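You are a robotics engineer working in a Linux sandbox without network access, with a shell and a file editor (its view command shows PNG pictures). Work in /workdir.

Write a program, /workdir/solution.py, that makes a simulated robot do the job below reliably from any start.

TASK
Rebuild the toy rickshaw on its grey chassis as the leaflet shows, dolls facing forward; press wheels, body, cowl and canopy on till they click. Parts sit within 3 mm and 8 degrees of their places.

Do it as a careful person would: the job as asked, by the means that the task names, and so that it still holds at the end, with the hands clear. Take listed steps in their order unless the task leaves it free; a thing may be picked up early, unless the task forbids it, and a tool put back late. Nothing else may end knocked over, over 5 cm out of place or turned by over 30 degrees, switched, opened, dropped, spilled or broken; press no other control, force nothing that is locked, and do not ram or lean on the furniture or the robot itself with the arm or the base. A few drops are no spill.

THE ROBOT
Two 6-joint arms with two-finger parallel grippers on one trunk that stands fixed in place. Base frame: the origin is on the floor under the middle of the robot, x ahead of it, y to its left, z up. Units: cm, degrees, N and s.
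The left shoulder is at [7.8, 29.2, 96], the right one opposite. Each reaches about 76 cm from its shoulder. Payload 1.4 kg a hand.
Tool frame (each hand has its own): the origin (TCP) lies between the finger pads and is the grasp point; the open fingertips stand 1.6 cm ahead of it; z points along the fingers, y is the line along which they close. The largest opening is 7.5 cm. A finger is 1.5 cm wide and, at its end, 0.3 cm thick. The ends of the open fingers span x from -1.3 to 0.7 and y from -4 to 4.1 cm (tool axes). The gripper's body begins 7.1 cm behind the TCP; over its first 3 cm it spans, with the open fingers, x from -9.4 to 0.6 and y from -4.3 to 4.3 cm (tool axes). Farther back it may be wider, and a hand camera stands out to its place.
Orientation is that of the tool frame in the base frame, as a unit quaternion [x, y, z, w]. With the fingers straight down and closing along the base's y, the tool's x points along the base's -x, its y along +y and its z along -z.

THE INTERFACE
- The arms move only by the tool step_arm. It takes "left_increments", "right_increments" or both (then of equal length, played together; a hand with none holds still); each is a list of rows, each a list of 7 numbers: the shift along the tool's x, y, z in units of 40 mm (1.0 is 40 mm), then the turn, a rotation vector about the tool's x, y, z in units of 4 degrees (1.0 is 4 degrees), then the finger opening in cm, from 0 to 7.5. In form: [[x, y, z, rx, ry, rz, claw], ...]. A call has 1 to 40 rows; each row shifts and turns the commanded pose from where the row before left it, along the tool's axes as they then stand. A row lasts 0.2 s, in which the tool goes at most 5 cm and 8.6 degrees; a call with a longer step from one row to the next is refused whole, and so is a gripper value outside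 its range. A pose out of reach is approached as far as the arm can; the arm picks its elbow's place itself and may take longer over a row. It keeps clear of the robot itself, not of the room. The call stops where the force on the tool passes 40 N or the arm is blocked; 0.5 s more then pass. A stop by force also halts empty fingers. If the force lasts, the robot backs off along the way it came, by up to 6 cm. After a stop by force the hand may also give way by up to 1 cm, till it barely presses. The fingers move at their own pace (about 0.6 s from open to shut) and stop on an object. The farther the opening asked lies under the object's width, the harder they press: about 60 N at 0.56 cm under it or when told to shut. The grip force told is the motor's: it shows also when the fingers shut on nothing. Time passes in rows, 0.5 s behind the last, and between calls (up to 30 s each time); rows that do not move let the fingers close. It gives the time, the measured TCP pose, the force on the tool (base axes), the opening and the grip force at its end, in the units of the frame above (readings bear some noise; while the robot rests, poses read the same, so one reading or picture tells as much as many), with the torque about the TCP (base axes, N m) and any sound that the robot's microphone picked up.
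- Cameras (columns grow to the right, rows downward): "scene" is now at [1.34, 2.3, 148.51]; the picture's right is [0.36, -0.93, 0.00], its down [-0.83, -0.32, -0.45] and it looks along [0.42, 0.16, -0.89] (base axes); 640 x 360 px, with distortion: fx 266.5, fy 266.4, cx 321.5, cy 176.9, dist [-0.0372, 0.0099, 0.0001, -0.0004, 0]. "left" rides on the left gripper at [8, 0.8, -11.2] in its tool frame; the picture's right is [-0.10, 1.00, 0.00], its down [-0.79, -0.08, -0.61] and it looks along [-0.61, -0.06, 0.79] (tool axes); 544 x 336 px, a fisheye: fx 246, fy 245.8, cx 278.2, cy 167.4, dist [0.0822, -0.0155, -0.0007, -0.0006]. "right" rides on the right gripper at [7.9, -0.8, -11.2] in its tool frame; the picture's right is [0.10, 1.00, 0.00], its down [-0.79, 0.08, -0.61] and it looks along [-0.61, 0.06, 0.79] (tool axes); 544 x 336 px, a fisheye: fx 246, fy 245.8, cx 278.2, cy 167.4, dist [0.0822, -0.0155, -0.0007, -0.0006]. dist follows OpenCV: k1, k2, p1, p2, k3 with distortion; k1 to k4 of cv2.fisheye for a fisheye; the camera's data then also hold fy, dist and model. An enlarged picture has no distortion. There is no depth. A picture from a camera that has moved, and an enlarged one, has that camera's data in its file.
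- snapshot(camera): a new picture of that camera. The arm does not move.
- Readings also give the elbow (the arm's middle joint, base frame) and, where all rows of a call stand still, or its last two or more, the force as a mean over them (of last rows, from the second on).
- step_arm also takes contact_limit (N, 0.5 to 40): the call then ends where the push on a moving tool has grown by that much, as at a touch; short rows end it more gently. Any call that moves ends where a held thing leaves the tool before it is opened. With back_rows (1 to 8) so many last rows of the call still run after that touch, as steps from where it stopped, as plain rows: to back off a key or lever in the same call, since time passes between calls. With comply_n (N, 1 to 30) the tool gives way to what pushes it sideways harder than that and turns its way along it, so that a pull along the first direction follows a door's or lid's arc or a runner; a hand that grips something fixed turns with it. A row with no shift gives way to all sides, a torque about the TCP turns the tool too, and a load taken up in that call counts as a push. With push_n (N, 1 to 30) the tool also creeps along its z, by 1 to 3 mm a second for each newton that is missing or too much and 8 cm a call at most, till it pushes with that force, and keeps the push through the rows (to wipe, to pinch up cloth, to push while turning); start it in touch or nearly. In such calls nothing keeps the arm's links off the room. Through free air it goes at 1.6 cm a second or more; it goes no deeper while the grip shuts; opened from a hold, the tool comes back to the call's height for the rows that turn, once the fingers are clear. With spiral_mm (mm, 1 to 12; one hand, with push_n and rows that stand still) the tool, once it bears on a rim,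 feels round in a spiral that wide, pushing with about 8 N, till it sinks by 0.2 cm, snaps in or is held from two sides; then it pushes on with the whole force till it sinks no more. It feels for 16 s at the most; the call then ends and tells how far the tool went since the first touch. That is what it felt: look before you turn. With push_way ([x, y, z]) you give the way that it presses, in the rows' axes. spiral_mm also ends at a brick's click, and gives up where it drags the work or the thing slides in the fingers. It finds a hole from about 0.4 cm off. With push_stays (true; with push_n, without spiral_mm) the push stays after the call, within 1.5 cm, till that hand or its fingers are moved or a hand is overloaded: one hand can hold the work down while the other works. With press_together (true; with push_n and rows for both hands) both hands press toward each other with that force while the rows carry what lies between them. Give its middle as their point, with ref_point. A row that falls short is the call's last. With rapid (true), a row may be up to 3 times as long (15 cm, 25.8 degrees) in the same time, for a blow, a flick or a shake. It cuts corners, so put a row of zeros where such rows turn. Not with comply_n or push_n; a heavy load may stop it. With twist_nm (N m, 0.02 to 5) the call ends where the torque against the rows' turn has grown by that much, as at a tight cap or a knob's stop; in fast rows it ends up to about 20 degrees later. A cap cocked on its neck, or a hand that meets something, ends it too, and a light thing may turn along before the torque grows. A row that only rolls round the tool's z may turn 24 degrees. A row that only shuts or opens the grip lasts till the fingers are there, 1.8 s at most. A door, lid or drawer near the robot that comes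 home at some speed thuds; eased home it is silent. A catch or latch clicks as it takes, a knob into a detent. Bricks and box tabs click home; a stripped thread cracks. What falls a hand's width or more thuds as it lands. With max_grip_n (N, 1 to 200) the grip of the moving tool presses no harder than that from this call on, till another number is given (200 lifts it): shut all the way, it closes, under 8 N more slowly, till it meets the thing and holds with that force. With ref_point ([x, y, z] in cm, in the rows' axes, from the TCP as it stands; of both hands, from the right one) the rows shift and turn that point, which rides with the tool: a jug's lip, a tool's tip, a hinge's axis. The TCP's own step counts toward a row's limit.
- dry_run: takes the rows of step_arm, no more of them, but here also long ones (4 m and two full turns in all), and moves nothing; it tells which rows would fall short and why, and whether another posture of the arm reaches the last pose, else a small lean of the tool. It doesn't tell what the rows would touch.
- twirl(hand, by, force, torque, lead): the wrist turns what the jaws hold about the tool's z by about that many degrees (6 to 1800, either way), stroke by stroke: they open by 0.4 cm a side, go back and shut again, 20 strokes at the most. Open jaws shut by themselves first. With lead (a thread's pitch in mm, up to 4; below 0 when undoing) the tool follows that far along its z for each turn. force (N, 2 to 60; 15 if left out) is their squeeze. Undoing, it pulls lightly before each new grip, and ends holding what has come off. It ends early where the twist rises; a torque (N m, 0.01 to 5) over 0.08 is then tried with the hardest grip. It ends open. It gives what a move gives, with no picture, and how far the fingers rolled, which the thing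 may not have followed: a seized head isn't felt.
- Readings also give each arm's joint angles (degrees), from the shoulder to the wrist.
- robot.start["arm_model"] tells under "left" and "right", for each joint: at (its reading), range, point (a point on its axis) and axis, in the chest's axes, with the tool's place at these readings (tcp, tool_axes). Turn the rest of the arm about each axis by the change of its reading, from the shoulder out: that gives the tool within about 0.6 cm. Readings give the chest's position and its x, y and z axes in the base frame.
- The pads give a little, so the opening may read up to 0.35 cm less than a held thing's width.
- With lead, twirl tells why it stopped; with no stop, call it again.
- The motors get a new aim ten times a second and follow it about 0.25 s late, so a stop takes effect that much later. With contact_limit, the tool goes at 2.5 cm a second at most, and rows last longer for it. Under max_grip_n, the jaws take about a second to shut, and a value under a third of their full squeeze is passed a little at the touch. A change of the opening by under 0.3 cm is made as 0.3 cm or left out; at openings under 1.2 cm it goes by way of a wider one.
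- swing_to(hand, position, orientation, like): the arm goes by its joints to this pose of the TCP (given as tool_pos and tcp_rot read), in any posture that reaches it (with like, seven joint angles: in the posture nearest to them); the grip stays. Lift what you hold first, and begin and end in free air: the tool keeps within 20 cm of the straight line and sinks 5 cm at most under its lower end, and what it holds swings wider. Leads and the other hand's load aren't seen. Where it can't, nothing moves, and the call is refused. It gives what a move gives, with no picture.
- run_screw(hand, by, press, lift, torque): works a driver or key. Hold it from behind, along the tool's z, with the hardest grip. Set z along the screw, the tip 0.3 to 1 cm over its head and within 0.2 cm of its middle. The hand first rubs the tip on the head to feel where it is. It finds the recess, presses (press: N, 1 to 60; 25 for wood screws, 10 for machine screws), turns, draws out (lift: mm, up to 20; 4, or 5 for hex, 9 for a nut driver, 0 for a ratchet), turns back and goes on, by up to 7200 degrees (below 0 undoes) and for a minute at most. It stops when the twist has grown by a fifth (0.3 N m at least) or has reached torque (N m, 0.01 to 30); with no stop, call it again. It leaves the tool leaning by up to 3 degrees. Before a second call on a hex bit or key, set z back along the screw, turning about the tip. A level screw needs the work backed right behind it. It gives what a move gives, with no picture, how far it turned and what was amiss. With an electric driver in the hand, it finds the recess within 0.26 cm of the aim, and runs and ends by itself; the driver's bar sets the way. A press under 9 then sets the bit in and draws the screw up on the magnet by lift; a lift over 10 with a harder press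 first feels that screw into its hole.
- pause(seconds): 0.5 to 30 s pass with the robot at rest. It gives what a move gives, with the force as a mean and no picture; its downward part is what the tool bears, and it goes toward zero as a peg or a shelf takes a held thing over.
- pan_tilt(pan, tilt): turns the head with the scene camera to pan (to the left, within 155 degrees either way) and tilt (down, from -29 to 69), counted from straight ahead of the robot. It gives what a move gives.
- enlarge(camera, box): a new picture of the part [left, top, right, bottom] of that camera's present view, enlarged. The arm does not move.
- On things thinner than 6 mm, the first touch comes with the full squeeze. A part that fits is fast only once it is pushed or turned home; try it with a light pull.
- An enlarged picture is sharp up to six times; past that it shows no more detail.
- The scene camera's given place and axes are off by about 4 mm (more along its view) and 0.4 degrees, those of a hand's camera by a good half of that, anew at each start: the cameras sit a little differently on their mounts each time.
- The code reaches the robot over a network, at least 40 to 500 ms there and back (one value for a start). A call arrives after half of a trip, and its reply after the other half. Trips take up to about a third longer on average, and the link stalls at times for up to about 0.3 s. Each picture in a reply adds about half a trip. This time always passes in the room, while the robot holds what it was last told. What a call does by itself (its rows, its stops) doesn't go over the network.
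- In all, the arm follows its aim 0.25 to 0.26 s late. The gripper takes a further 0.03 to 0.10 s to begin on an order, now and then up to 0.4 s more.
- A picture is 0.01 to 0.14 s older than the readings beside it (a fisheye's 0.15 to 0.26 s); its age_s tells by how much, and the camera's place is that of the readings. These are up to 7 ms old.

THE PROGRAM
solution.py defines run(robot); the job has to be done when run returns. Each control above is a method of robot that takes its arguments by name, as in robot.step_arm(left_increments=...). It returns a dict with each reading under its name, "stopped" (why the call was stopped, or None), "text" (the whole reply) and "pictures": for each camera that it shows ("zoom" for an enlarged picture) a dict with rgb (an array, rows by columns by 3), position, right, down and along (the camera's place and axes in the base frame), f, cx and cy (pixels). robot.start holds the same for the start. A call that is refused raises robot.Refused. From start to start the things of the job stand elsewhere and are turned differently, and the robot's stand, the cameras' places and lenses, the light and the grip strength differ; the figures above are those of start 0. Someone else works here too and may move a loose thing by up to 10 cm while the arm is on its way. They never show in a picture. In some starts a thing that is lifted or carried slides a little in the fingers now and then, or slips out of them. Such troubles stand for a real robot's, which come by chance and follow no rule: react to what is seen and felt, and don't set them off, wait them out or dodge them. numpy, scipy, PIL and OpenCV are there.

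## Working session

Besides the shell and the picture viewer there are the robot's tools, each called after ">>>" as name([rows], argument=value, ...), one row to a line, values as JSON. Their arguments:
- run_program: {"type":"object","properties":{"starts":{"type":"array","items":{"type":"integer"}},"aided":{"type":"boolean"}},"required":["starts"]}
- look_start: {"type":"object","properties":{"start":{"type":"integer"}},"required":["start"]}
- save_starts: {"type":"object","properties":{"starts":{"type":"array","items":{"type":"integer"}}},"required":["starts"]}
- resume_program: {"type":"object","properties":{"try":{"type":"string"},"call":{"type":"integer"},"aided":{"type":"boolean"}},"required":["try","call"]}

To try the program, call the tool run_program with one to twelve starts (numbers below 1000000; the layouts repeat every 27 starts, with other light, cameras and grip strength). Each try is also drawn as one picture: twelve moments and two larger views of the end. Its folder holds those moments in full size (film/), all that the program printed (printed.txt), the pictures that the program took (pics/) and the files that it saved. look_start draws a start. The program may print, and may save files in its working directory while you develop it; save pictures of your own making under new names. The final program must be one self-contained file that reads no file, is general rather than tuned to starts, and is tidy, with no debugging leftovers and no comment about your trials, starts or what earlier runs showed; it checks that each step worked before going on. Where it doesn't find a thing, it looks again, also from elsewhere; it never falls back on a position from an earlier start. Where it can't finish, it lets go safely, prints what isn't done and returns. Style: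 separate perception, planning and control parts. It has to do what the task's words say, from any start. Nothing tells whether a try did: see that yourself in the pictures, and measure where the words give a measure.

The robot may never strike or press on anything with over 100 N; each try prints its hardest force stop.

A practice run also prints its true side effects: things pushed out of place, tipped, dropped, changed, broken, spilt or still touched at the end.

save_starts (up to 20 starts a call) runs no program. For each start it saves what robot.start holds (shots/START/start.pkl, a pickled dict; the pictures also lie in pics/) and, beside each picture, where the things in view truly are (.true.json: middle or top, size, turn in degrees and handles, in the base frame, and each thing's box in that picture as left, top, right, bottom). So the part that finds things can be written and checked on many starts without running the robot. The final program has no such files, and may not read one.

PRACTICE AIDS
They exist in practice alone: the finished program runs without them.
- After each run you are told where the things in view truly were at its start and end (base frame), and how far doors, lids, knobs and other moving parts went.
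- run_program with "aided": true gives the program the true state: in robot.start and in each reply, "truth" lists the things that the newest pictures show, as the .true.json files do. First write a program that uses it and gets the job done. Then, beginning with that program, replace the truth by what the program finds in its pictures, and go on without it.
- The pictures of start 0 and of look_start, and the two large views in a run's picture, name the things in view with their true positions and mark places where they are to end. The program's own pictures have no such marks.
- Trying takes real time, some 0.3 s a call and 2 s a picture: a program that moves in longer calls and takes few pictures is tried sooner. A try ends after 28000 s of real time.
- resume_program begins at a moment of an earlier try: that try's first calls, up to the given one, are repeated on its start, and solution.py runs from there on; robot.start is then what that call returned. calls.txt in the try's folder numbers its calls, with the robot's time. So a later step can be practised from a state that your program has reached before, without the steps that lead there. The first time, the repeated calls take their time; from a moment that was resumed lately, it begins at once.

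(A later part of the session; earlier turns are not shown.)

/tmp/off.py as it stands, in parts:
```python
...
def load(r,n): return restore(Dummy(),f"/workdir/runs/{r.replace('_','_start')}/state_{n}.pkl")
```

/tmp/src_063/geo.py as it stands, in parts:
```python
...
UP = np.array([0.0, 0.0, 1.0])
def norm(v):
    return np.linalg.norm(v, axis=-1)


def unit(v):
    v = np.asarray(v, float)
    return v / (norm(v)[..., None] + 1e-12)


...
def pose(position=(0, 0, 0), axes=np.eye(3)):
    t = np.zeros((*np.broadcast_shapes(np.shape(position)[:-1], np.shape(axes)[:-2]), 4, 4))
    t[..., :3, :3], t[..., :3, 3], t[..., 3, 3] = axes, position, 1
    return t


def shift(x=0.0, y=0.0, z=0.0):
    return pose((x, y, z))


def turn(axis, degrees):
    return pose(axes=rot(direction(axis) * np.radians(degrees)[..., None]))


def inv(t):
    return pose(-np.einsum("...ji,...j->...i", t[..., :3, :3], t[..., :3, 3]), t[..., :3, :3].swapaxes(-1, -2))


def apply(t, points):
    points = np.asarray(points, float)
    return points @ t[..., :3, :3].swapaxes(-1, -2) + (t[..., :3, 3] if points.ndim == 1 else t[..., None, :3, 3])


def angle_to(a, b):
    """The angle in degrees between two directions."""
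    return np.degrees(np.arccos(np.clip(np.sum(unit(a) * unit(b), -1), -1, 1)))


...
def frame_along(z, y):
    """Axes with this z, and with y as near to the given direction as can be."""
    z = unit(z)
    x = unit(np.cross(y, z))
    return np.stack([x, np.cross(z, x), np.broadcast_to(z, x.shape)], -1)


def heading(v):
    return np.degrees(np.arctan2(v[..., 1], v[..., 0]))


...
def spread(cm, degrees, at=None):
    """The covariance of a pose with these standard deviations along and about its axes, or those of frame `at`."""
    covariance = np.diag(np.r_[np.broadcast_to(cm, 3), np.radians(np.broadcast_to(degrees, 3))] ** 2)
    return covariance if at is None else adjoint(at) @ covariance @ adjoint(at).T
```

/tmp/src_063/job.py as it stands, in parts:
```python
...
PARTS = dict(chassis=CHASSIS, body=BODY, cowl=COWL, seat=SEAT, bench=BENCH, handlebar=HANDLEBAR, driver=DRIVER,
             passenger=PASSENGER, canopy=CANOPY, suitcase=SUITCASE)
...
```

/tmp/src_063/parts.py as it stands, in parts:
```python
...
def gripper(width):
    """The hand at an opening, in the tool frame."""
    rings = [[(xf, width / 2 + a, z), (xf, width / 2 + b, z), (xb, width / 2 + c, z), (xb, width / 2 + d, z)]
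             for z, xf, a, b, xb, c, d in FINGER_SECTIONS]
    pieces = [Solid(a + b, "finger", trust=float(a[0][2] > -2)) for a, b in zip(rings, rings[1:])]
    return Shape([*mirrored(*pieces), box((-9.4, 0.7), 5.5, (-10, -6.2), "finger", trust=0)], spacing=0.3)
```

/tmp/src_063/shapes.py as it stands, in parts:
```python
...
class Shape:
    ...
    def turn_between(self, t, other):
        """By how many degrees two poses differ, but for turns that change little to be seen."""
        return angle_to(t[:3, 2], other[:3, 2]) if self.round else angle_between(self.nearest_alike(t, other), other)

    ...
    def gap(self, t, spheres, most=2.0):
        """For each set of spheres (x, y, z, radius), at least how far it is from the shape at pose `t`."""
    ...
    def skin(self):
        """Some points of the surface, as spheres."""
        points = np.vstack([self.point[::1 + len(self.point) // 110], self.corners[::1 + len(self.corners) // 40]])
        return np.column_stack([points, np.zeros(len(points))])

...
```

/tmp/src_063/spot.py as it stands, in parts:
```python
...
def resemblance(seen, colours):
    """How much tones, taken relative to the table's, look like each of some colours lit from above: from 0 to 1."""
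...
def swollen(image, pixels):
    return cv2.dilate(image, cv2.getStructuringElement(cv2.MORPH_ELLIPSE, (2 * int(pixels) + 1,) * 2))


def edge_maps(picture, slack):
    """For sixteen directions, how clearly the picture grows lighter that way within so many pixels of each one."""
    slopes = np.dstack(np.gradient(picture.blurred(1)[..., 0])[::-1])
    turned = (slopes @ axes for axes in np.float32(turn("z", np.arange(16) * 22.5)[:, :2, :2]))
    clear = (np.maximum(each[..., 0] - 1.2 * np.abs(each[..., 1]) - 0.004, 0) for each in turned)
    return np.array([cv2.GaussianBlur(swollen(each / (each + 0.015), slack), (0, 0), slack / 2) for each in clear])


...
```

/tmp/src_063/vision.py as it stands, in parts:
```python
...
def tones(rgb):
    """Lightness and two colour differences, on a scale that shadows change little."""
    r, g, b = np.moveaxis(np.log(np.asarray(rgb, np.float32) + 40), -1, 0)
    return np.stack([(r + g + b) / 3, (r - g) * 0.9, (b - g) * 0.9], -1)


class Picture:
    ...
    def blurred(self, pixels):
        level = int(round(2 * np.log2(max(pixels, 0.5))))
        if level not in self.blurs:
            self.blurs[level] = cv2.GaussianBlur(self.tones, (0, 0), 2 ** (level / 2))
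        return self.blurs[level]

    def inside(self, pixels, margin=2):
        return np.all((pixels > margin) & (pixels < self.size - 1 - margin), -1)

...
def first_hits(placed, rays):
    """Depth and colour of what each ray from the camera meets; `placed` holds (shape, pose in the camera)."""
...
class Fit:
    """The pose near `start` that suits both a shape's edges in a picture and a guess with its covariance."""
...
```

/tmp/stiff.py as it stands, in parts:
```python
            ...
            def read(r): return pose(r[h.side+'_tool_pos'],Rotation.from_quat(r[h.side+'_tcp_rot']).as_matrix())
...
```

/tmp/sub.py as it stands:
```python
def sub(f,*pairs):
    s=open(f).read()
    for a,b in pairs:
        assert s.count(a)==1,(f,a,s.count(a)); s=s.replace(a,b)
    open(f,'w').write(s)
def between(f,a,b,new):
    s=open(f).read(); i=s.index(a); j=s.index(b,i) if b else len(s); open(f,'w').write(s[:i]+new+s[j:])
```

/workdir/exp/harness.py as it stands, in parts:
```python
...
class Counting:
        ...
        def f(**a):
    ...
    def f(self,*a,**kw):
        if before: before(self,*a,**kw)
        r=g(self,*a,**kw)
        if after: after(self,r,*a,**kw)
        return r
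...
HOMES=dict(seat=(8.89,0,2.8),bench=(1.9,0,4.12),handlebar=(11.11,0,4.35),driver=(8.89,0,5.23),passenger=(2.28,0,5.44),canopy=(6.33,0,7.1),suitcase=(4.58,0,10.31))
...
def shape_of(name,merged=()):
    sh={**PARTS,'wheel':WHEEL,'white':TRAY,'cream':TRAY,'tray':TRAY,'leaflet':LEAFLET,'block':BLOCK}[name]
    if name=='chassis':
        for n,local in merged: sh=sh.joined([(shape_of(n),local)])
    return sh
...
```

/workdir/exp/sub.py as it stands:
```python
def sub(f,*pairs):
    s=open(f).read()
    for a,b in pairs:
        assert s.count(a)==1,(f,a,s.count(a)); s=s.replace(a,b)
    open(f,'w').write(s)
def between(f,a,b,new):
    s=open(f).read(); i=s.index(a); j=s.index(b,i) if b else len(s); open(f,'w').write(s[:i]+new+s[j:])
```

```bash
cd /workdir && cat > /tmp/v64.py <<'E'
exec(open('/tmp/off.py').read())
import cv2
rows=[]
for tag in 'abcd':
    S=pickle.load(open(f'/workdir/runs/064_start96/set_{tag}.pkl','rb'))
    print(tag,[v['pic'].rgb.shape for v in S['views']],[round(float(norm(v['at'][:3,3])),1) for v in S['views']], [v['pic'].focal for v in S['views']])
    rows.append(np.hstack([cv2.resize(v['pic'].rgb,(400,400)) for v in S['views']]))
print(S['merged'].keys() if hasattr(S['merged'],'keys') else S['merged'])
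print([k[0] for k in S['views'][0]['known']])
cv2.imwrite('/tmp/a.png',np.vstack(rows)[...,::-1])
E
python /tmp/v64.py; sed -n 232,281p src/spot.py; sed -n 1,22p src/vision.py; grep -n "def shape_of" -A14 exp/harness.py; grep -n "def true_offsets" -A22 exp/harness.py
```

```text
a [(544, 544, 3), (544, 544, 3), (544, 544, 3), (544, 544, 3)] [25.8, 29.6, 25.5, 25.6] [array([551., 551.]), array([550.1, 550.1]), array([547.4, 547.4]), array([547.7, 547.7])]
b [(544, 544, 3), (544, 544, 3), (544, 544, 3), (544, 544, 3)] [29.8, 23.5, 24.8, 30.2] [array([563.1, 563.1]), array([550.1, 550.1]), array([560., 560.]), array([552.6, 552.6])]
c [(544, 544, 3), (544, 544, 3), (544, 544, 3), (544, 544, 3)] [26.9, 28.1, 27.2, 26.6] [array([550.4, 550.4]), array([553.8, 553.8]), array([556.5, 556.5]), array([547.7, 547.7])]
d [(544, 544, 3), (544, 544, 3), (544, 544, 3), (544, 544, 3)] [27.2, 30.4, 23.0, 23.6] [array([663.4, 663.4]), array([556., 556.]), array([551., 551.]), array([556.8, 556.8])]
[('wheel', array([[-0.02,  1.  ,  0.  ,  2.82],
       [-0.  , -0.  ,  1.  ,  2.56],
       [ 1.  ,  0.02,  0.  ,  0.7 ],
       [ 0.  ,  0.  ,  0.  ,  1.  ]])), ('wheel', array([[ 0.04, -1.  ,  0.  ,  2.82],
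       [ 0.  ,  0.  , -1.  , -2.56],
       [ 1.  ,  0.04,  0.  ,  0.7 ],
       [ 0.  ,  0.  ,  0.  ,  1.  ]])), ('wheel', array([[-0.02,  1.  ,  0.  , 14.73],
       [-0.  , -0.  ,  1.  ,  0.42],
       [ 1.  ,  0.02,  0.  ,  0.7 ],
       [ 0.  ,  0.  ,  0.  ,  1.  ]])), ('wheel', array([[-0.57,  0.82,  0.  , 14.73],
       [-0.  , -0.  , -1.  , -0.42],
       [-0.82, -0.57,  0.  ,  0.7 ],
       [ 0.  ,  0.  ,  0.  ,  1.  ]])), ('body', array([[1.  , 0.  , 0.  , 3.52],
       [0.  , 1.  , 0.  , 0.  ],
       [0.  , 0.  , 1.  , 1.2 ],
       [0.  , 0.  , 0.  , 1.  ]])), ('cowl', array([[ 1.  ,  0.  ,  0.  , 12.01],
       [ 0.  ,  1.  ,  0.  ,  0.  ],
       [ 0.  ,  0.  ,  1.  ,  1.2 ],
       [ 0.  ,  0.  ,  0.  ,  1.  ]]))]
['chassis', 'bench', 'passenger', 'canopy', 'leaflet', 'tray', 'tray', 'block', 'tool_left', 'tool_right']
    def traces(self, shape, headings):
        """The poses in which a standing shape's lines and prints suit the picture best, with the share that is seen."""
        sign, points, tangents = shape.lines
        layers = [*self.ridges(sign),
                  *(np.float32(resemblance(self.tones, [COLOURS[colour]])[..., 0]) for colour, _ in shape.prints)]

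        def scores(poses, slack):
            reach = slack * self.scale
            maps = np.array([cv2.GaussianBlur(swollen(layer, reach), (0, 0), 0.5 + 0.3 * reach) for layer in layers])

            def support(here, layer):
                pixels = np.clip(self.picture.pixels(here) + 0.5, 0, self.picture.size - 1).astype(int)
                return np.mean((maps[layer, pixels[..., 1], pixels[..., 0]] - 0.12 - 0.1 * slack) * self.shows(here), 1)

            for batch in np.array_split(poses.astype(np.float32), 1 + len(poses) // 800):
                here, there = (apply(batch, p) for p in (points, points + 0.3 * tangents))
                ways = np.rint(heading(self.picture.pixels(there) - self.picture.pixels(here)) / 22.5).astype(int) % 8
                printed = sum(support(apply(batch, spots), 8 + n) / 3 for n, (_, spots) in enumerate(shape.prints))
                yield support(here, ways) + printed

        spots = np.stack(np.meshgrid(np.arange(30, 95, 1.5), np.arange(-50, 70, 1.5), 0), -1).reshape(-1, 3)
        poses = (self.table @ pose(spots)[self.picture.inside(self.picture.pixels(apply(self.table, spots)))][:, None]
                 @ turn("z", headings)).reshape(-1, 4, 4)
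        merit, best = np.concatenate(list(scores(poses, 0.9))), []
        while len(best) < 4 and np.isfinite(merit).any():
            best.append(poses[merit.argmax()])
            merit[apart(poses, best[-1]) < 4] = -np.inf
        best = np.reshape(best, (-1, 4, 4))
        for slack, width in ((0.45, 1), (0.2, 0.5), (0.1, 0.25), (0, 0.12), (0, 0.05)) if len(best) else ():
            twists = SCATTER[:500] * width * [0.7, 0.7, 0.5, 0.02, 0.02, 0.04]
            poses = best[:, None] @ pose(twists[:, :3], rot(twists[:, 3:]))
            merit = np.concatenate(list(scores(poses.reshape(-1, 4, 4), slack))).reshape(len(best), -1)
            best = poses[np.arange(len(best)), merit.argmax(1)]
        return sorted(zip(merit.max(-1, initial=0), best), key=lambda entry: -entry[0]) if len(best) else []

    def brink(self, points):
        """The table's front edge: the nearest long step in lightness before some points on the table.
        Gives a level pose on it whose x points to the table, in the table's frame; or None."""
        lines = shift(y=points[:, 1].mean()) @ pose(np.outer(np.arange(12, 60, 0.25), (1, 0, 0)))
        lines = lines[:, None] @ turn("z", np.arange(-15, 15, 0.5))
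        lines = lines[apply(inv(lines), points[ConvexHull(points[:, :2]).vertices])[..., 0].min(-1) > 1]
        if not len(lines):
            return None
        along = np.outer(np.arange(-36, 37, 1.5), (0, 1, 0))
        on, off = (apply(self.table @ lines, along + [x, 0, 0]) for x in (0.45, -0.45))
        shown = self.shows(on) & self.shows(off)
        steps = np.subtract(*(self.picture.sample(self.picture.pixels(side))[..., 0] for side in (on, off)))
        shares = np.sum(np.clip(steps / 0.08, 0, 1) * shown, 1) / np.maximum(shown.sum(1), 20)
        clear = shares > max(0.55, 0.85 * shares.max())
        return lines[clear][np.argmax((lines[:, 0, 3] + 20 * shares)[clear])] if clear.any() else None
import functools
import cv2
import numpy as np
from scipy.ndimage import gaussian_filter1d, grey_dilation, maximum_filter1d
from geo import *
from shapes import *


def tones(rgb):
    """Lightness and two colour differences, on a scale that shadows change little."""
    r, g, b = np.moveaxis(np.log(np.asarray(rgb, np.float32) + 40), -1, 0)
    return np.stack([(r + g + b) / 3, (r - g) * 0.9, (b - g) * 0.9], -1)


class Picture:
    """A camera picture with its lens; `pose` is the camera's place as the robot reads it."""

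    def __init__(self, data):
        self.rgb = data["rgb"]
        self.pose = pose(data["position"], orthonormal(np.array([data["right"], data["down"], data["along"]]).T))
        self.focal = np.array([data["f"], data.get("fy", data["f"])])
        self.centre = np.array([data["cx"], data["cy"]])
174:def shape_of(name,merged=()):
175-    sh={**PARTS,'wheel':WHEEL,'white':TRAY,'cream':TRAY,'tray':TRAY,'leaflet':LEAFLET,'block':BLOCK}[name]
176-    if name=='chassis':
177-        for n,local in merged: sh=sh.joined([(shape_of(n),local)])
178-    return sh
179-def restore(robot,path):
180-    job=pickle.load(open(path,'rb')); job.rig.robot=Counting(robot,job.n); NOW['job']=job
181-    job.rig.__dict__.setdefault('cramps',0)
182-    for h in job.rig.hands: h.tool.__dict__.setdefault('lag',0.)
183-    job.rig.__dict__.setdefault('pops',0)
184-    if 'pieces' not in job.__dict__:
185-        W=[w for w in job.wheels if w not in job.rig.things]; job.pieces={(W.pop() if n=='wheel' else job.parts[n]):l for n,l in job.merged}
186-    job.seated=job.seated if isinstance(job.seated,dict) else dict.fromkeys(job.seated,False)
187-    job.merged=[(t.name,l) for t,l in job.pieces.items()]
188-    for t in [*job.rig.things,*job.pieces]: t.shape=shape_of(t.name,job.merged)
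59:def true_offsets():
60-    T={NAMES.get(t['name']):t for t in NOW['robot'].truth or []}; c=T.get('chassis')
61-    if not c or c['tilt']>10: return ''
62-    M=inv(true_pose(c,CHASSIS)); out=[]
63-    for n,home in HOMES.items():
64-        if n in T:
65-            e=apply(M,np.array(T[n]['centre']))-home; y=wrap(T[n]['yaw']-c['yaw'],360/PARTS[n].alike)
66-            if norm(e)<8: out.append(n[:3]+(f' {e.round(1)}' if norm(e)>.19 else '')+f' y{y:.0f}'+(f" t{T[n]['tilt']:.0f}" if T[n]['tilt']>1 else ''))
67-    return ' '.join(out)
68-def note(rig,hand,things,pic):
69-    v=inv(hand.camera.pose)
70-    d=dict(n=pic.n,side=hand.side,camera=hand.camera.pose,things=[rig.scenery.index(t) for t in things if t in rig.scenery],placed=[(name_of(rig,t),v@t.pose) for t in rig.scenery],widths={h.side:h.width for h in rig.hands},merged=[(t.name,l) for t,l in NOW['job'].pieces.items()],truth=NOW['robot'].truth,guess=NOW.pop('guess',None))
71-    with open('views.pkl','ab') as f: pickle.dump(d,f)
72-def instrument():
73-    fit0=Eyes.fit
74-    def fit(self,*a,**k): r=fit0(self,*a,**k); NOW.setdefault('fits',[]).append(r); return r
75-    Eyes.fit=fit
76-    take0=Eyes.take_in
77-    def take_in(self,picture,hand,th,*a,**k):
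78-        NOW['fits']=[]; m=pose(th.shape.middle); before=inv(hand.camera.pose)@th.pose@m
79-        NOW.setdefault('guess',{})[name_of(self.rig,th)]=(before@inv(m),self.rig.belief.doubt(hand.camera,th))
80-        r=take0(self,picture,hand,th,*a,**k); fs=NOW['fits']
81-        say(f'    see {N()} {hand.side[0]} {name_of(self.rig,th)}','' if r else 'hidden' if r is None else 'MISSED','ag',*[f'{f.agreement:.2f}' for f in fs],f'ext {fs[0].extent:.0f} sur {fs[0].surprise:.1f}' if fs else '',tw(inv(before)@inv(hand.camera.pose)@th.pose@m))
```

View /tmp/a.png

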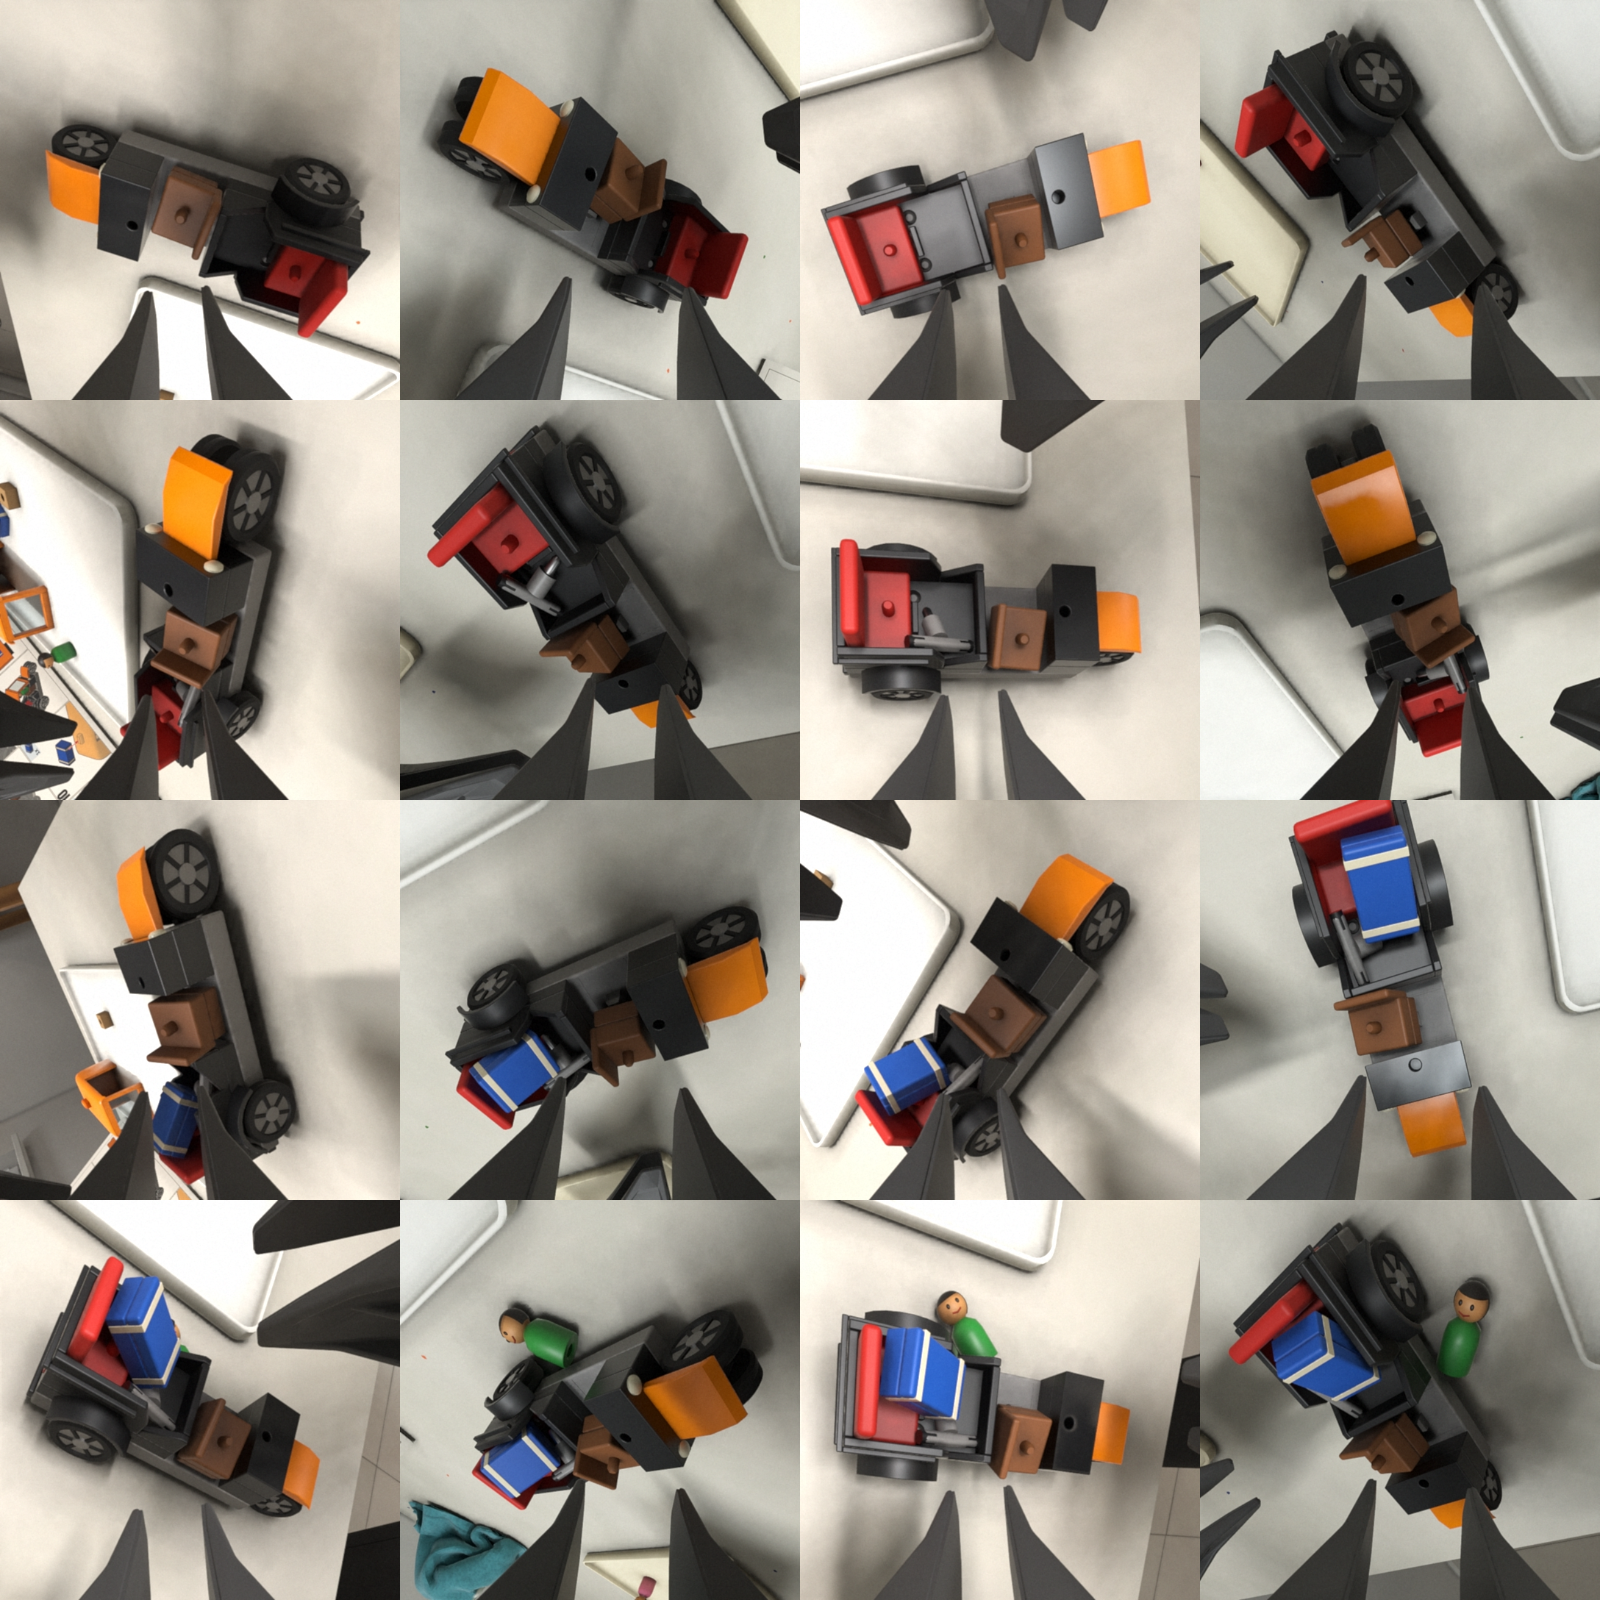

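```bash
cd /workdir && grep -n "^def \|^[A-Z]* =" src/geo.py | cut -c1-110; grep -n "def frame_along" -A7 src/geo.py; grep -n "def spread" -A8 src/geo.py; grep -n "def apply" -A5 src/geo.py; grep -n "^class Thing" -A62 src/rig.py; grep -n "def place" -A10 src/belief.py; grep -n "order\|FILES\|geo" exp/build.py | head
```

```text
4:SKEW = np.array([np.cross(np.eye(3), axis) for axis in np.eye(3)]).reshape(3, 9)
5:UP = np.array([0.0, 0.0, 1.0])
8:def norm(v):
12:def unit(v):
17:def direction(axis):
21:def skew(v):
25:def rot(vector):
33:def rotvec(matrix):
37:def pose(position=(0, 0, 0), axes=np.eye(3)):
43:def shift(x=0.0, y=0.0, z=0.0):
47:def turn(axis, degrees):
51:def inv(t):
55:def apply(t, points):
60:def angle_to(a, b):
65:def angle_between(a, b):
70:def apart(a, b):
75:def blend(a, b, s):
79:def frame_along(z, y):
86:def heading(v):
90:def wrap(degrees, period=360.0):
94:def orthonormal(matrix):
99:def adjoint(t):
106:def twist_pose(twist):
110:def pose_twist(t):
114:def spread(cm, degrees, at=None):
79:def frame_along(z, y):
80-    """Axes with this z, and with y as near to the given direction as can be."""
81-    z = unit(z)
82-    x = unit(np.cross(y, z))
83-    return np.stack([x, np.cross(z, x), np.broadcast_to(z, x.shape)], -1)
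84-
85-
86-def heading(v):
114:def spread(cm, degrees, at=None):
115-    """The covariance of a pose with these standard deviations along and about its axes, or those of frame `at`."""
116-    covariance = np.diag(np.r_[np.broadcast_to(cm, 3), np.radians(np.broadcast_to(degrees, 3))] ** 2)
117-    return covariance if at is None else adjoint(at) @ covariance @ adjoint(at).T
55:def apply(t, points):
56-    points = np.asarray(points, float)
57-    return points @ t[..., :3, :3].swapaxes(-1, -2) + (t[..., :3, 3] if points.ndim == 1 else t[..., None, :3, 3])
58-
59-
60-def angle_to(a, b):
17:class Thing(Frame):
18-    """Something with a shape that lies on the table, sits on another thing or is in a hand."""
19-
20-    def __init__(self, rig, name, shape):
21-        super().__init__(rig.belief, None, np.eye(4), 0, 0)
22-        self.rig, self.name, self.shape = rig, name, shape
23-        self.found, self.sure, self.failures = False, True, []
24-        rig.things.append(self)
25-
26-    @property
27-    def middle(self):
28-        return apply(self.pose, self.shape.middle)
29-
30-    @property
31-    def surface(self):
32-        """A few points on it."""
33-        return apply(self.pose, self.shape.skin[::8, :3])
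34-
35-    @property
36-    def holder(self):
37-        """The hand that carries it, if any."""
38-        if isinstance(self.parent, Thing):
39-            return self.parent.holder
40-        return next((hand for hand in self.rig.hands if hand.tool is self.parent), None)
41-
42-    @property
43-    def members(self):
44-        """The thing and all that sits on it."""
45-        return [self, *(m for thing in self.rig.things if thing.parent is self and thing.found for m in thing.members)]
46-
47-    def upright_frame(self):
48-        """A frame at its middle with the room's axes, in its own frame."""
49-        return inv(self.pose) @ pose(self.middle)
50-
51-    def play(self, cm, degrees):
52-        """The covariance of a slide by about so much, between the pads or on what it stands on."""
53-        if isinstance(self.parent, Wrist):
54-            return spread((cm, cm / 5, cm), (degrees / 4, degrees, degrees / 4), inv(self.local))
55-        return spread((cm, cm, cm / 4), (degrees / 4, degrees / 4, degrees), self.upright_frame())
56-
57-    def free_spin(self):
58-        """The turn of a round thing about its axis that lines its x-z plane up with how it lies or is held."""
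59-        if not self.shape.round or not (self.holder or abs(self.pose[2, 2]) < 0.7):
60-            return np.eye(4)
61-        return turn("z", heading(self.local[1]) - 90 if self.holder else heading(self.pose[2]))
62-
63-    def misses(self, hand, grasps):
64-        """What it costs that grasps like these have failed before."""
65-        return sum((4.0 * (angle_between(grasps, failed) < 20) * (norm((grasps - failed)[:, :3, 3]) < 1.2)
66-                    for who, failed in self.failures if who is hand), np.zeros(len(grasps)))
67-
68-
69-class Hand:
70-    """One arm with its gripper and camera. Poses given to it are true poses, as far as the belief knows them."""
71-
72-    def __init__(self, rig, side):
73-        self.rig, self.side, start = rig, side, rig.reply
74-        self.chain, self.lens = Chain(start, side), Picture(start["pictures"][side])
75-        self.tool = Wrist(rig.belief, self.chain, *self.reading())
76-        self.mount = inv(self.tool.read) @ self.lens.pose
77-        self.camera = Frame(rig.belief, self.tool, self.mount, 0.25, 0.3)
78-        self.aim, self.claw, self.gripped = self.tool.read, min(7.5, self.width), 0.0
79-        self.tool.shape = gripper(round(self.width, 2))
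102:    def place(self, parent, local, covariance):
103-        """Forgets what was known and starts from a new guess."""
104-        self.belief.covariance[self.span] = self.belief.covariance[:, self.span] = 0
105-        self.parent, self.local = parent, local
106-        self.loosen(covariance)
107-
108-
109-class Wrist:
110-    """The true pose of a tool. It differs from the read one by each joint's offset, its give under the arm's weight
111-    and its play, by the first joint's backlash, and by a wobble. Play and wobble are forgotten as the arm moves on."""
112-
11:ALL={m:chunks(m) for m in 'geo kin shapes parts vision spot belief plan rig eyes steps scout job'.split()}
17:SECTIONS=[('Models: geometry and the arms',take('geo')+take('kin')),
26:HEAD='''"""Builds the toy rickshaw on its chassis, in the order of its leaflet.
```

```bash
cd /workdir && cat > src/stray.py <<'E'
import cv2
import numpy as np
from scipy.sparse import csr_matrix
from geo import *
from spot import *

SIDES = frame_along([(np.sqrt(1 - z * z) * np.cos(2.4 * n), np.sqrt(1 - z * z) * np.sin(2.4 * n), z)
                     for n, z in enumerate(np.linspace(-0.993, 0.993, 140))], UP)  # evenly spread ways to look
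ATTITUDES = (pose(axes=SIDES)[:, None] @ turn("z", np.arange(0, 360, 18))).reshape(-1, 4, 4)


@functools.lru_cache
def aspects(shape, picture, count=48):
    """For each side, so many points of a shape's outline about its middle: place, outward way, colour, and if on the rim."""
    kinds, rows = np.unique(shape.colours, axis=0, return_inverse=True)[1].ravel(), []
    for axes in SIDES:
        outline = Outline(picture, shape, shift(z=25) @ pose(axes=axes.T) @ pose(-shape.middle), (), 150)
        shares = np.cumsum(outline.weight) / outline.weight.sum()
        rows.append(np.column_stack([outline.local_point - shape.middle, outline.local_normal,
                                     kinds[shape.owner[outline.index]], outline.rim & outline.distinct])
                    [np.searchsorted(shares, (np.arange(count) + 0.5) / count)])
    return np.array(rows)


class Glance:
    """A picture of the vehicle, made ready for seeking a part that lies on it anyhow.
    `at` is the vehicle's pose in the camera; other poses are in the vehicle's frame."""

    def __init__(self, picture, at, known, shape):
        self.picture, self.at, self.known, self.shape = picture, at, known, shape
        scale = picture.focal[0] / norm(apply(at, (7, 0, 3)))
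        self.stride, slack = max(2, int(0.07 * shape.reach * scale)), (0.04 + 0.045 * shape.reach) * scale
        edges, explained = edge_maps(picture, slack), np.zeros((8, *picture.size[::-1]), np.float32)
        for outline in (Outline(picture, other, t, known, 3000) for other, t in known):
            for pixel, tangent, outward in zip(outline.pixel, outline.tangent, outline.outward):
                ends = np.rint(pixel + np.outer((-0.15, 0.15), tangent) * scale).astype(int).tolist()
                for off in (-0.5, 0.5):
                    cv2.line(explained[round(heading(outward) / 22.5 + off) % 8], *ends, 1)
        edges = np.maximum(edges[:8], edges[8:]) * [1 - 0.6 * swollen(each, slack + 0.06 * scale) for each in explained]
        white = np.median(picture.tones[picture.tones[..., 0] >= np.percentile(picture.tones[..., 0], 65)], 0)
        alike = resemblance(picture.blurred(0.5 * slack) - white, np.unique(shape.colours, axis=0))
        self.layers = np.float32([*edges, *np.moveaxis(alike, -1, 0)])[:, ::self.stride, ::self.stride]

    def support(self, middles):
        """For each attitude at each of some places near each other, how much the picture speaks for the part there."""
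        middles, reach = apply(self.at, middles), self.shape.reach
        centre, turned = middles.mean(0), (self.at @ ATTITUDES)[:, :3, :3]
        rows = aspects(self.shape, self.picture)[np.argmax(unit(centre) @ turned @ SIDES[:, :, 2].T, 1)]
        points, normals = (rows[..., n:n + 3] @ turned.swapaxes(1, 2) for n in (0, 3))
        on, within, beyond = ((self.picture.pixels(centre + points + step * reach * normals)
                               - self.picture.pixels(centre)) / self.stride for step in (0, -0.1, 0.12))
        channels = np.hstack([np.rint(heading(beyond - on) / 22.5) % 8, 8 + rows[..., 6], 8 + rows[..., 6]]).astype(int)
        weights = np.hstack([np.ones(rows.shape[:2]), COLW * np.ones(rows.shape[:2]), -COLW * rows[..., 7]]) / rows.shape[1]
        offsets = np.rint(np.hstack([on, within, beyond])).astype(int)
        rim = np.abs(offsets).max()
        size = 2 * rim + 1
        columns = (channels * size + offsets[..., 1] + rim) * size + offsets[..., 0] + rim
        templates = csr_matrix((np.float32(weights).ravel(), columns.ravel(), np.arange(len(rows) + 1) * weights.shape[1]),
                               (len(rows), len(self.layers) * size * size))
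        pixels = self.picture.pixels(middles)
        cells, which = np.unique(np.rint(np.clip(pixels, 0, self.picture.size - self.stride) / self.stride).astype(int),
                                 axis=0, return_inverse=True)
        windows = sliding_window_view(np.pad(self.layers, ((0, 0), (rim, rim), (rim, rim))), (size, size), (1, 2))
        windows = windows[:, cells[:, 1], cells[:, 0]].transpose(0, 2, 3, 1).reshape(-1, len(cells))
        behind = norm(middles) - first_hits(self.known, unit(middles))[0]
        shown = np.clip(1 - behind / reach, 0.3, 1) * self.picture.inside(pixels)
        return (templates @ windows - BASE)[:, which.ravel()] * np.float32(shown)

COLW, BASE = 0.5, 0.15

def stray_guesses(glances, shape, bearers):
    """Likely and unlike poses of a part that lies on some shapes, the likeliest first."""
    step, vehicle = 0.12 * shape.reach, bearers[0][0]
    low, high = np.r_[vehicle.low[:2], 1.2], vehicle.high + [0, 0, 1.5 * shape.reach + 1]
    grid = np.mgrid[tuple(slice(a, b, step) for a, b in zip(low, high))].reshape(3, -1).T

    def gaps(points, most):
        spheres = np.concatenate([points, np.zeros((*points.shape[:-1], 1))], -1)
        return np.concatenate([np.min([other.gap(t, some, most) for other, t in bearers], 0)
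                               for some in np.array_split(spheres, 1 + points.size // 30000)])

    room = gaps(grid[:, None], shape.reach)
    grid, found = grid[(room > 0.1) & (room < 0.8 * shape.reach)], []
    zones = np.unique((grid - low) // ((high - low) / (4, 1, 1)), axis=0, return_inverse=True)[1].ravel()
    for zone in np.unique(zones):
        for middles in np.array_split(grid[zones == zone], 1 + np.sum(zones == zone) // 9000):
            merits = sum(glance.support(middles) for glance in glances)
            found.append((merits.max(1), pose(middles[merits.argmax(1)]) @ ATTITUDES))
    merits, poses = map(np.concatenate, zip(*found))
    order = np.argsort(-merits)[:500]
    poses, merits = poses[order] @ pose(-shape.middle), merits[order]
    room = gaps(apply(poses, shape.skin[::3, :3]), 1)
    merits = merits - 0.3 * len(glances) * (np.maximum(-room - 0.25, 0) + np.maximum(room - 0.25, 0))
    unlike = []
    for n in np.argsort(-merits):
        t = poses[n]
        if all(shape.turn_between(t, other) > 25 or norm(apply(t - other, shape.middle)) > 0.7 for _, other in unlike):
            unlike.append((merits[n], t))
        if len(unlike) == 16:
            break
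    return unlike


def stray_fit(glances, shape, t):
    """Fits a guess in all pictures. Gives the length of outline that they show and that they should, the pose and its covariance."""
    for cm, degrees in ((0.3, 12), (0.15, 6)):
        covariance, fits = spread(cm, degrees, pose(shape.middle)), []
        for glance in glances:
            fit = Fit(glance.picture, shape, glance.at @ t, covariance + spread(0.03, 0.5), glance.known, glance.at @ t, 0.7 * cm)
            t, covariance = inv(glance.at) @ fit.pose, np.linalg.inv(fit.stiffness + 0.2 * fit.information)
            fits.append(fit)
    extents = np.array([fit.extent for fit in fits])
    return extents @ [fit.agreement for fit in fits], extents.sum(), t, covariance
E
cat > /tmp/t64.py <<'E'
exec(open('/tmp/off.py').read())
import time, cv2, stray
from stray import *
cv2.setNumThreads(1)
OFF=dict(seat=(-.3,-1.25,.4),handlebar=(-6.4,-.6,-1.6),suitcase=(-1.4,.75,-5.8))
def glances(tag,name,n=4):
    S=pickle.load(open(f'/workdir/runs/064_start96/set_{tag}.pkl','rb')); out=[]
    ch=shape_of('chassis',S['merged'])
    for v in S['views'][:n]:
        known=[(ch if k=='chassis' else gripper(round(v['widths'][k[5:]],2)) if k.startswith('tool') else shape_of(k),t) for k,t,_ in v['known']]
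        out.append(Glance(v['pic'],v['at'],known,PARTS[name]))
    v=S['views'][0]
    return out,[(ch if k=='chassis' else shape_of(k),inv(v['at'])@t) for k,t,_ in v['known'] if k in('chassis','bench')]
def show(gl,shape,t):
    ims=[]
    for g in gl:
        im=g.picture.rgb.copy(); o=Outline(g.picture,shape,g.at@t,g.known)
        for p in o.pixel: cv2.circle(im,tuple(np.rint(p).astype(int).tolist()),1,(0,255,0),-1)
        c=np.clip(g.picture.pixels(apply(g.at@t,shape.middle)).astype(int),90,453); ims.append(cv2.resize(im[c[1]-90:c[1]+90,c[0]-90:c[0]+90],(240,240)))
    return np.hstack(ims)
if __name__=='__main__':
  rows=[]
  for case in sys.argv[1:]:
    tag,name=case.split(':'); t0=time.time(); gl,on=glances(tag,name); sh=PARTS[name]; t1=time.time()
    gs=stray_guesses(gl,sh,on); t2=time.time()
    fits=[stray_fit(gl,sh,t) for _,t in gs]; t3=time.time()
    print(case,f'{t1-t0:.1f} {t2-t1:.1f} {t3-t2:.1f}s')
    true=HOMES[name]+np.array(OFF.get(name,(0,0,0)))
    order=np.argsort([-(f[0]-.5*f[1]) for f in fits])
    for k in order[:4]:
        (m,t),(a,e,T,C)=gs[k],fits[k]
        print(f'   #{k} m {m:.2f} ag {a/e:.2f} ext {e:.0f} err {(apply(T,sh.middle)-true).round(1)} tilt {angle_to(T[:3,2],UP):.0f} off {sh.turn_between(T,fits[order[0]][2]):.0f}')
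    rows.append(show(gl,sh,fits[order[0]][2]))
  cv2.imwrite('/tmp/a.png',np.vstack(rows)[...,::-1])
E
python /tmp/t64.py a:seat b:handlebar c:suitcase c:handlebar
```

```text
a:seat 1.9 9.0 1.8s
   #1 m 2.34 ag 0.92 ext 41 err [0.1 0.  0. ] tilt 20 off 0
   #0 m 2.45 ag 0.92 ext 41 err [0.1 0.  0. ] tilt 20 off 0
   #2 m 2.15 ag 0.92 ext 41 err [0.1 0.  0. ] tilt 20 off 0
   #3 m 2.09 ag 0.56 ext 38 err [-0.  -0.1 -0.2] tilt 18 off 91
b:handlebar 1.8 13.5 2.2s
   #6 m 2.09 ag 0.69 ext 35 err [-0.2 -0.   0.1] tilt 67 off 0
   #0 m 2.56 ag 0.67 ext 35 err [-0.2 -0.   0.1] tilt 67 off 0
   #3 m 2.21 ag 0.67 ext 35 err [-0.2 -0.   0.1] tilt 67 off 0
   #9 m 2.00 ag 0.55 ext 25 err [-0.2 -0.7 -0.5] tilt 31 off 46
c:suitcase 2.0 8.2 2.5s
   #0 m 2.53 ag 0.88 ext 88 err [0.  0.  0.1] tilt 40 off 0
   #15 m 1.90 ag 0.88 ext 88 err [0.  0.  0.1] tilt 40 off 0
   #11 m 2.01 ag 0.88 ext 88 err [0.  0.  0.1] tilt 40 off 0
   #4 m 2.27 ag 0.88 ext 88 err [0.  0.  0.1] tilt 40 off 0
c:handlebar 1.6 9.5 1.9s
   #0 m 2.16 ag 0.55 ext 28 err [ 0.  -0.1  0. ] tilt 66 off 0
   #6 m 1.95 ag 0.42 ext 30 err [ 0.4 -0.   0.5] tilt 92 off 31
   #1 m 2.16 ag 0.41 ext 29 err [ 0.3 -0.5  1.2] tilt 146 off 87
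   #10 m 1.90 ag 0.39 ext 28 err [-0.1  0.3 -0.1] tilt 80 off 14
```

View /tmp/a.png

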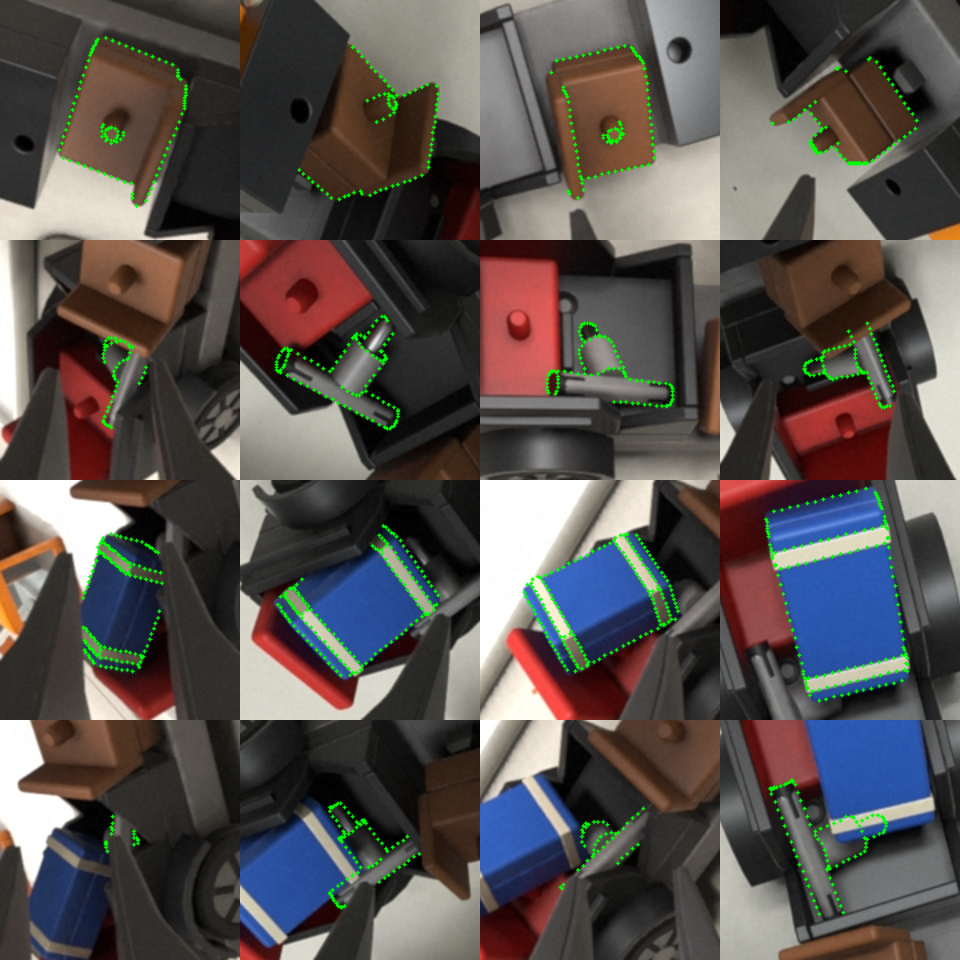

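```bash
cd /workdir && python - <<'E'
exec(open('/tmp/sub.py').read())
sub('src/stray.py',("low, high = np.r_[vehicle.low[:2], 1.2], vehicle.high + [0, 0, 1.5 * shape.reach + 1]","low, high = vehicle.low - [1.5, 1, -0.3], vehicle.high + [1.5, 1, 1.5 * shape.reach + 1]"),("(4, 1, 1)","(4, 2, 1)"))
E
sed -i "s/OFF=dict(/OFF=dict(driver=(-2.7,4.6,-5.3),/; s/order\[:4\]/order[:2]/" /tmp/t64.py
/usr/bin/time -v python /tmp/t64.py a:handlebar a:driver b:passenger b:suitcase d:driver d:handlebar b:handlebar d:seat 2>&1 | grep -v "^\s[A-LN-Z]\|Major\|Minor"
```

```text
bash: line 1186: /usr/bin/time: No such file or directory
```

```bash
cd /workdir && echo "  import resource; print('MB',resource.getrusage(resource.RUSAGE_SELF).ru_maxrss//1024)" >> /tmp/t64.py; python /tmp/t64.py a:handlebar a:driver b:passenger b:suitcase d:driver d:handlebar b:handlebar d:seat 2>&1
```

```text
a:handlebar 1.5 16.6 1.9s
   #9 m 1.37 ag 0.37 ext 33 err [2.5 1.1 1.1] tilt 42 off 0
   #5 m 1.41 ag 0.35 ext 32 err [-2.8  2.7  2.5] tilt 146 off 169
a:driver 1.6 11.8 2.4s
   #14 m 1.08 ag 0.16 ext 30 err [-4.7 -3.4  4.8] tilt 125 off 0
   #0 m 1.19 ag 0.27 ext 53 err [ 2.  -5.3  3.2] tilt 146 off 46
b:passenger 1.7 15.9 2.7s
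   #3 m 1.56 ag 0.23 ext 38 err [ 2.4 -0.6 -2.3] tilt 52 off 0
   #10 m 1.51 ag 0.23 ext 40 err [ 2.9  0.3 -3. ] tilt 77 off 96
b:suitcase 1.8 18.0 2.2s
   #7 m 1.42 ag 0.26 ext 47 err [ 1.8 -0.6 -1.5] tilt 143 off 0
   #10 m 1.41 ag 0.24 ext 64 err [ 2.6 -1.2 -0. ] tilt 131 off 101
d:driver 1.7 11.9 2.1s
   #1 m 1.70 ag 0.72 ext 60 err [-0.  0. -0.] tilt 93 off 0
   #0 m 1.88 ag 0.66 ext 58 err [-0.  0. -0.] tilt 93 off 0
d:handlebar 1.4 15.5 2.0s
   #3 m 2.01 ag 0.37 ext 30 err [1.2 0.1 0. ] tilt 85 off 0
   #1 m 2.03 ag 0.37 ext 30 err [-0.1 -0.3 -0.2] tilt 42 off 57
b:handlebar 1.7 17.1 1.8s
   #0 m 2.53 ag 0.67 ext 35 err [-0.2 -0.   0.1] tilt 67 off 0
   #5 m 2.29 ag 0.67 ext 35 err [-0.2 -0.   0.1] tilt 67 off 0
d:seat 1.5 11.5 1.8s
   #15 m 1.89 ag 0.91 ext 41 err [ 0.1 -0.   0. ] tilt 20 off 0
   #0 m 2.49 ag 0.91 ext 41 err [ 0.1 -0.   0. ] tilt 20 off 0
MB 2033
```

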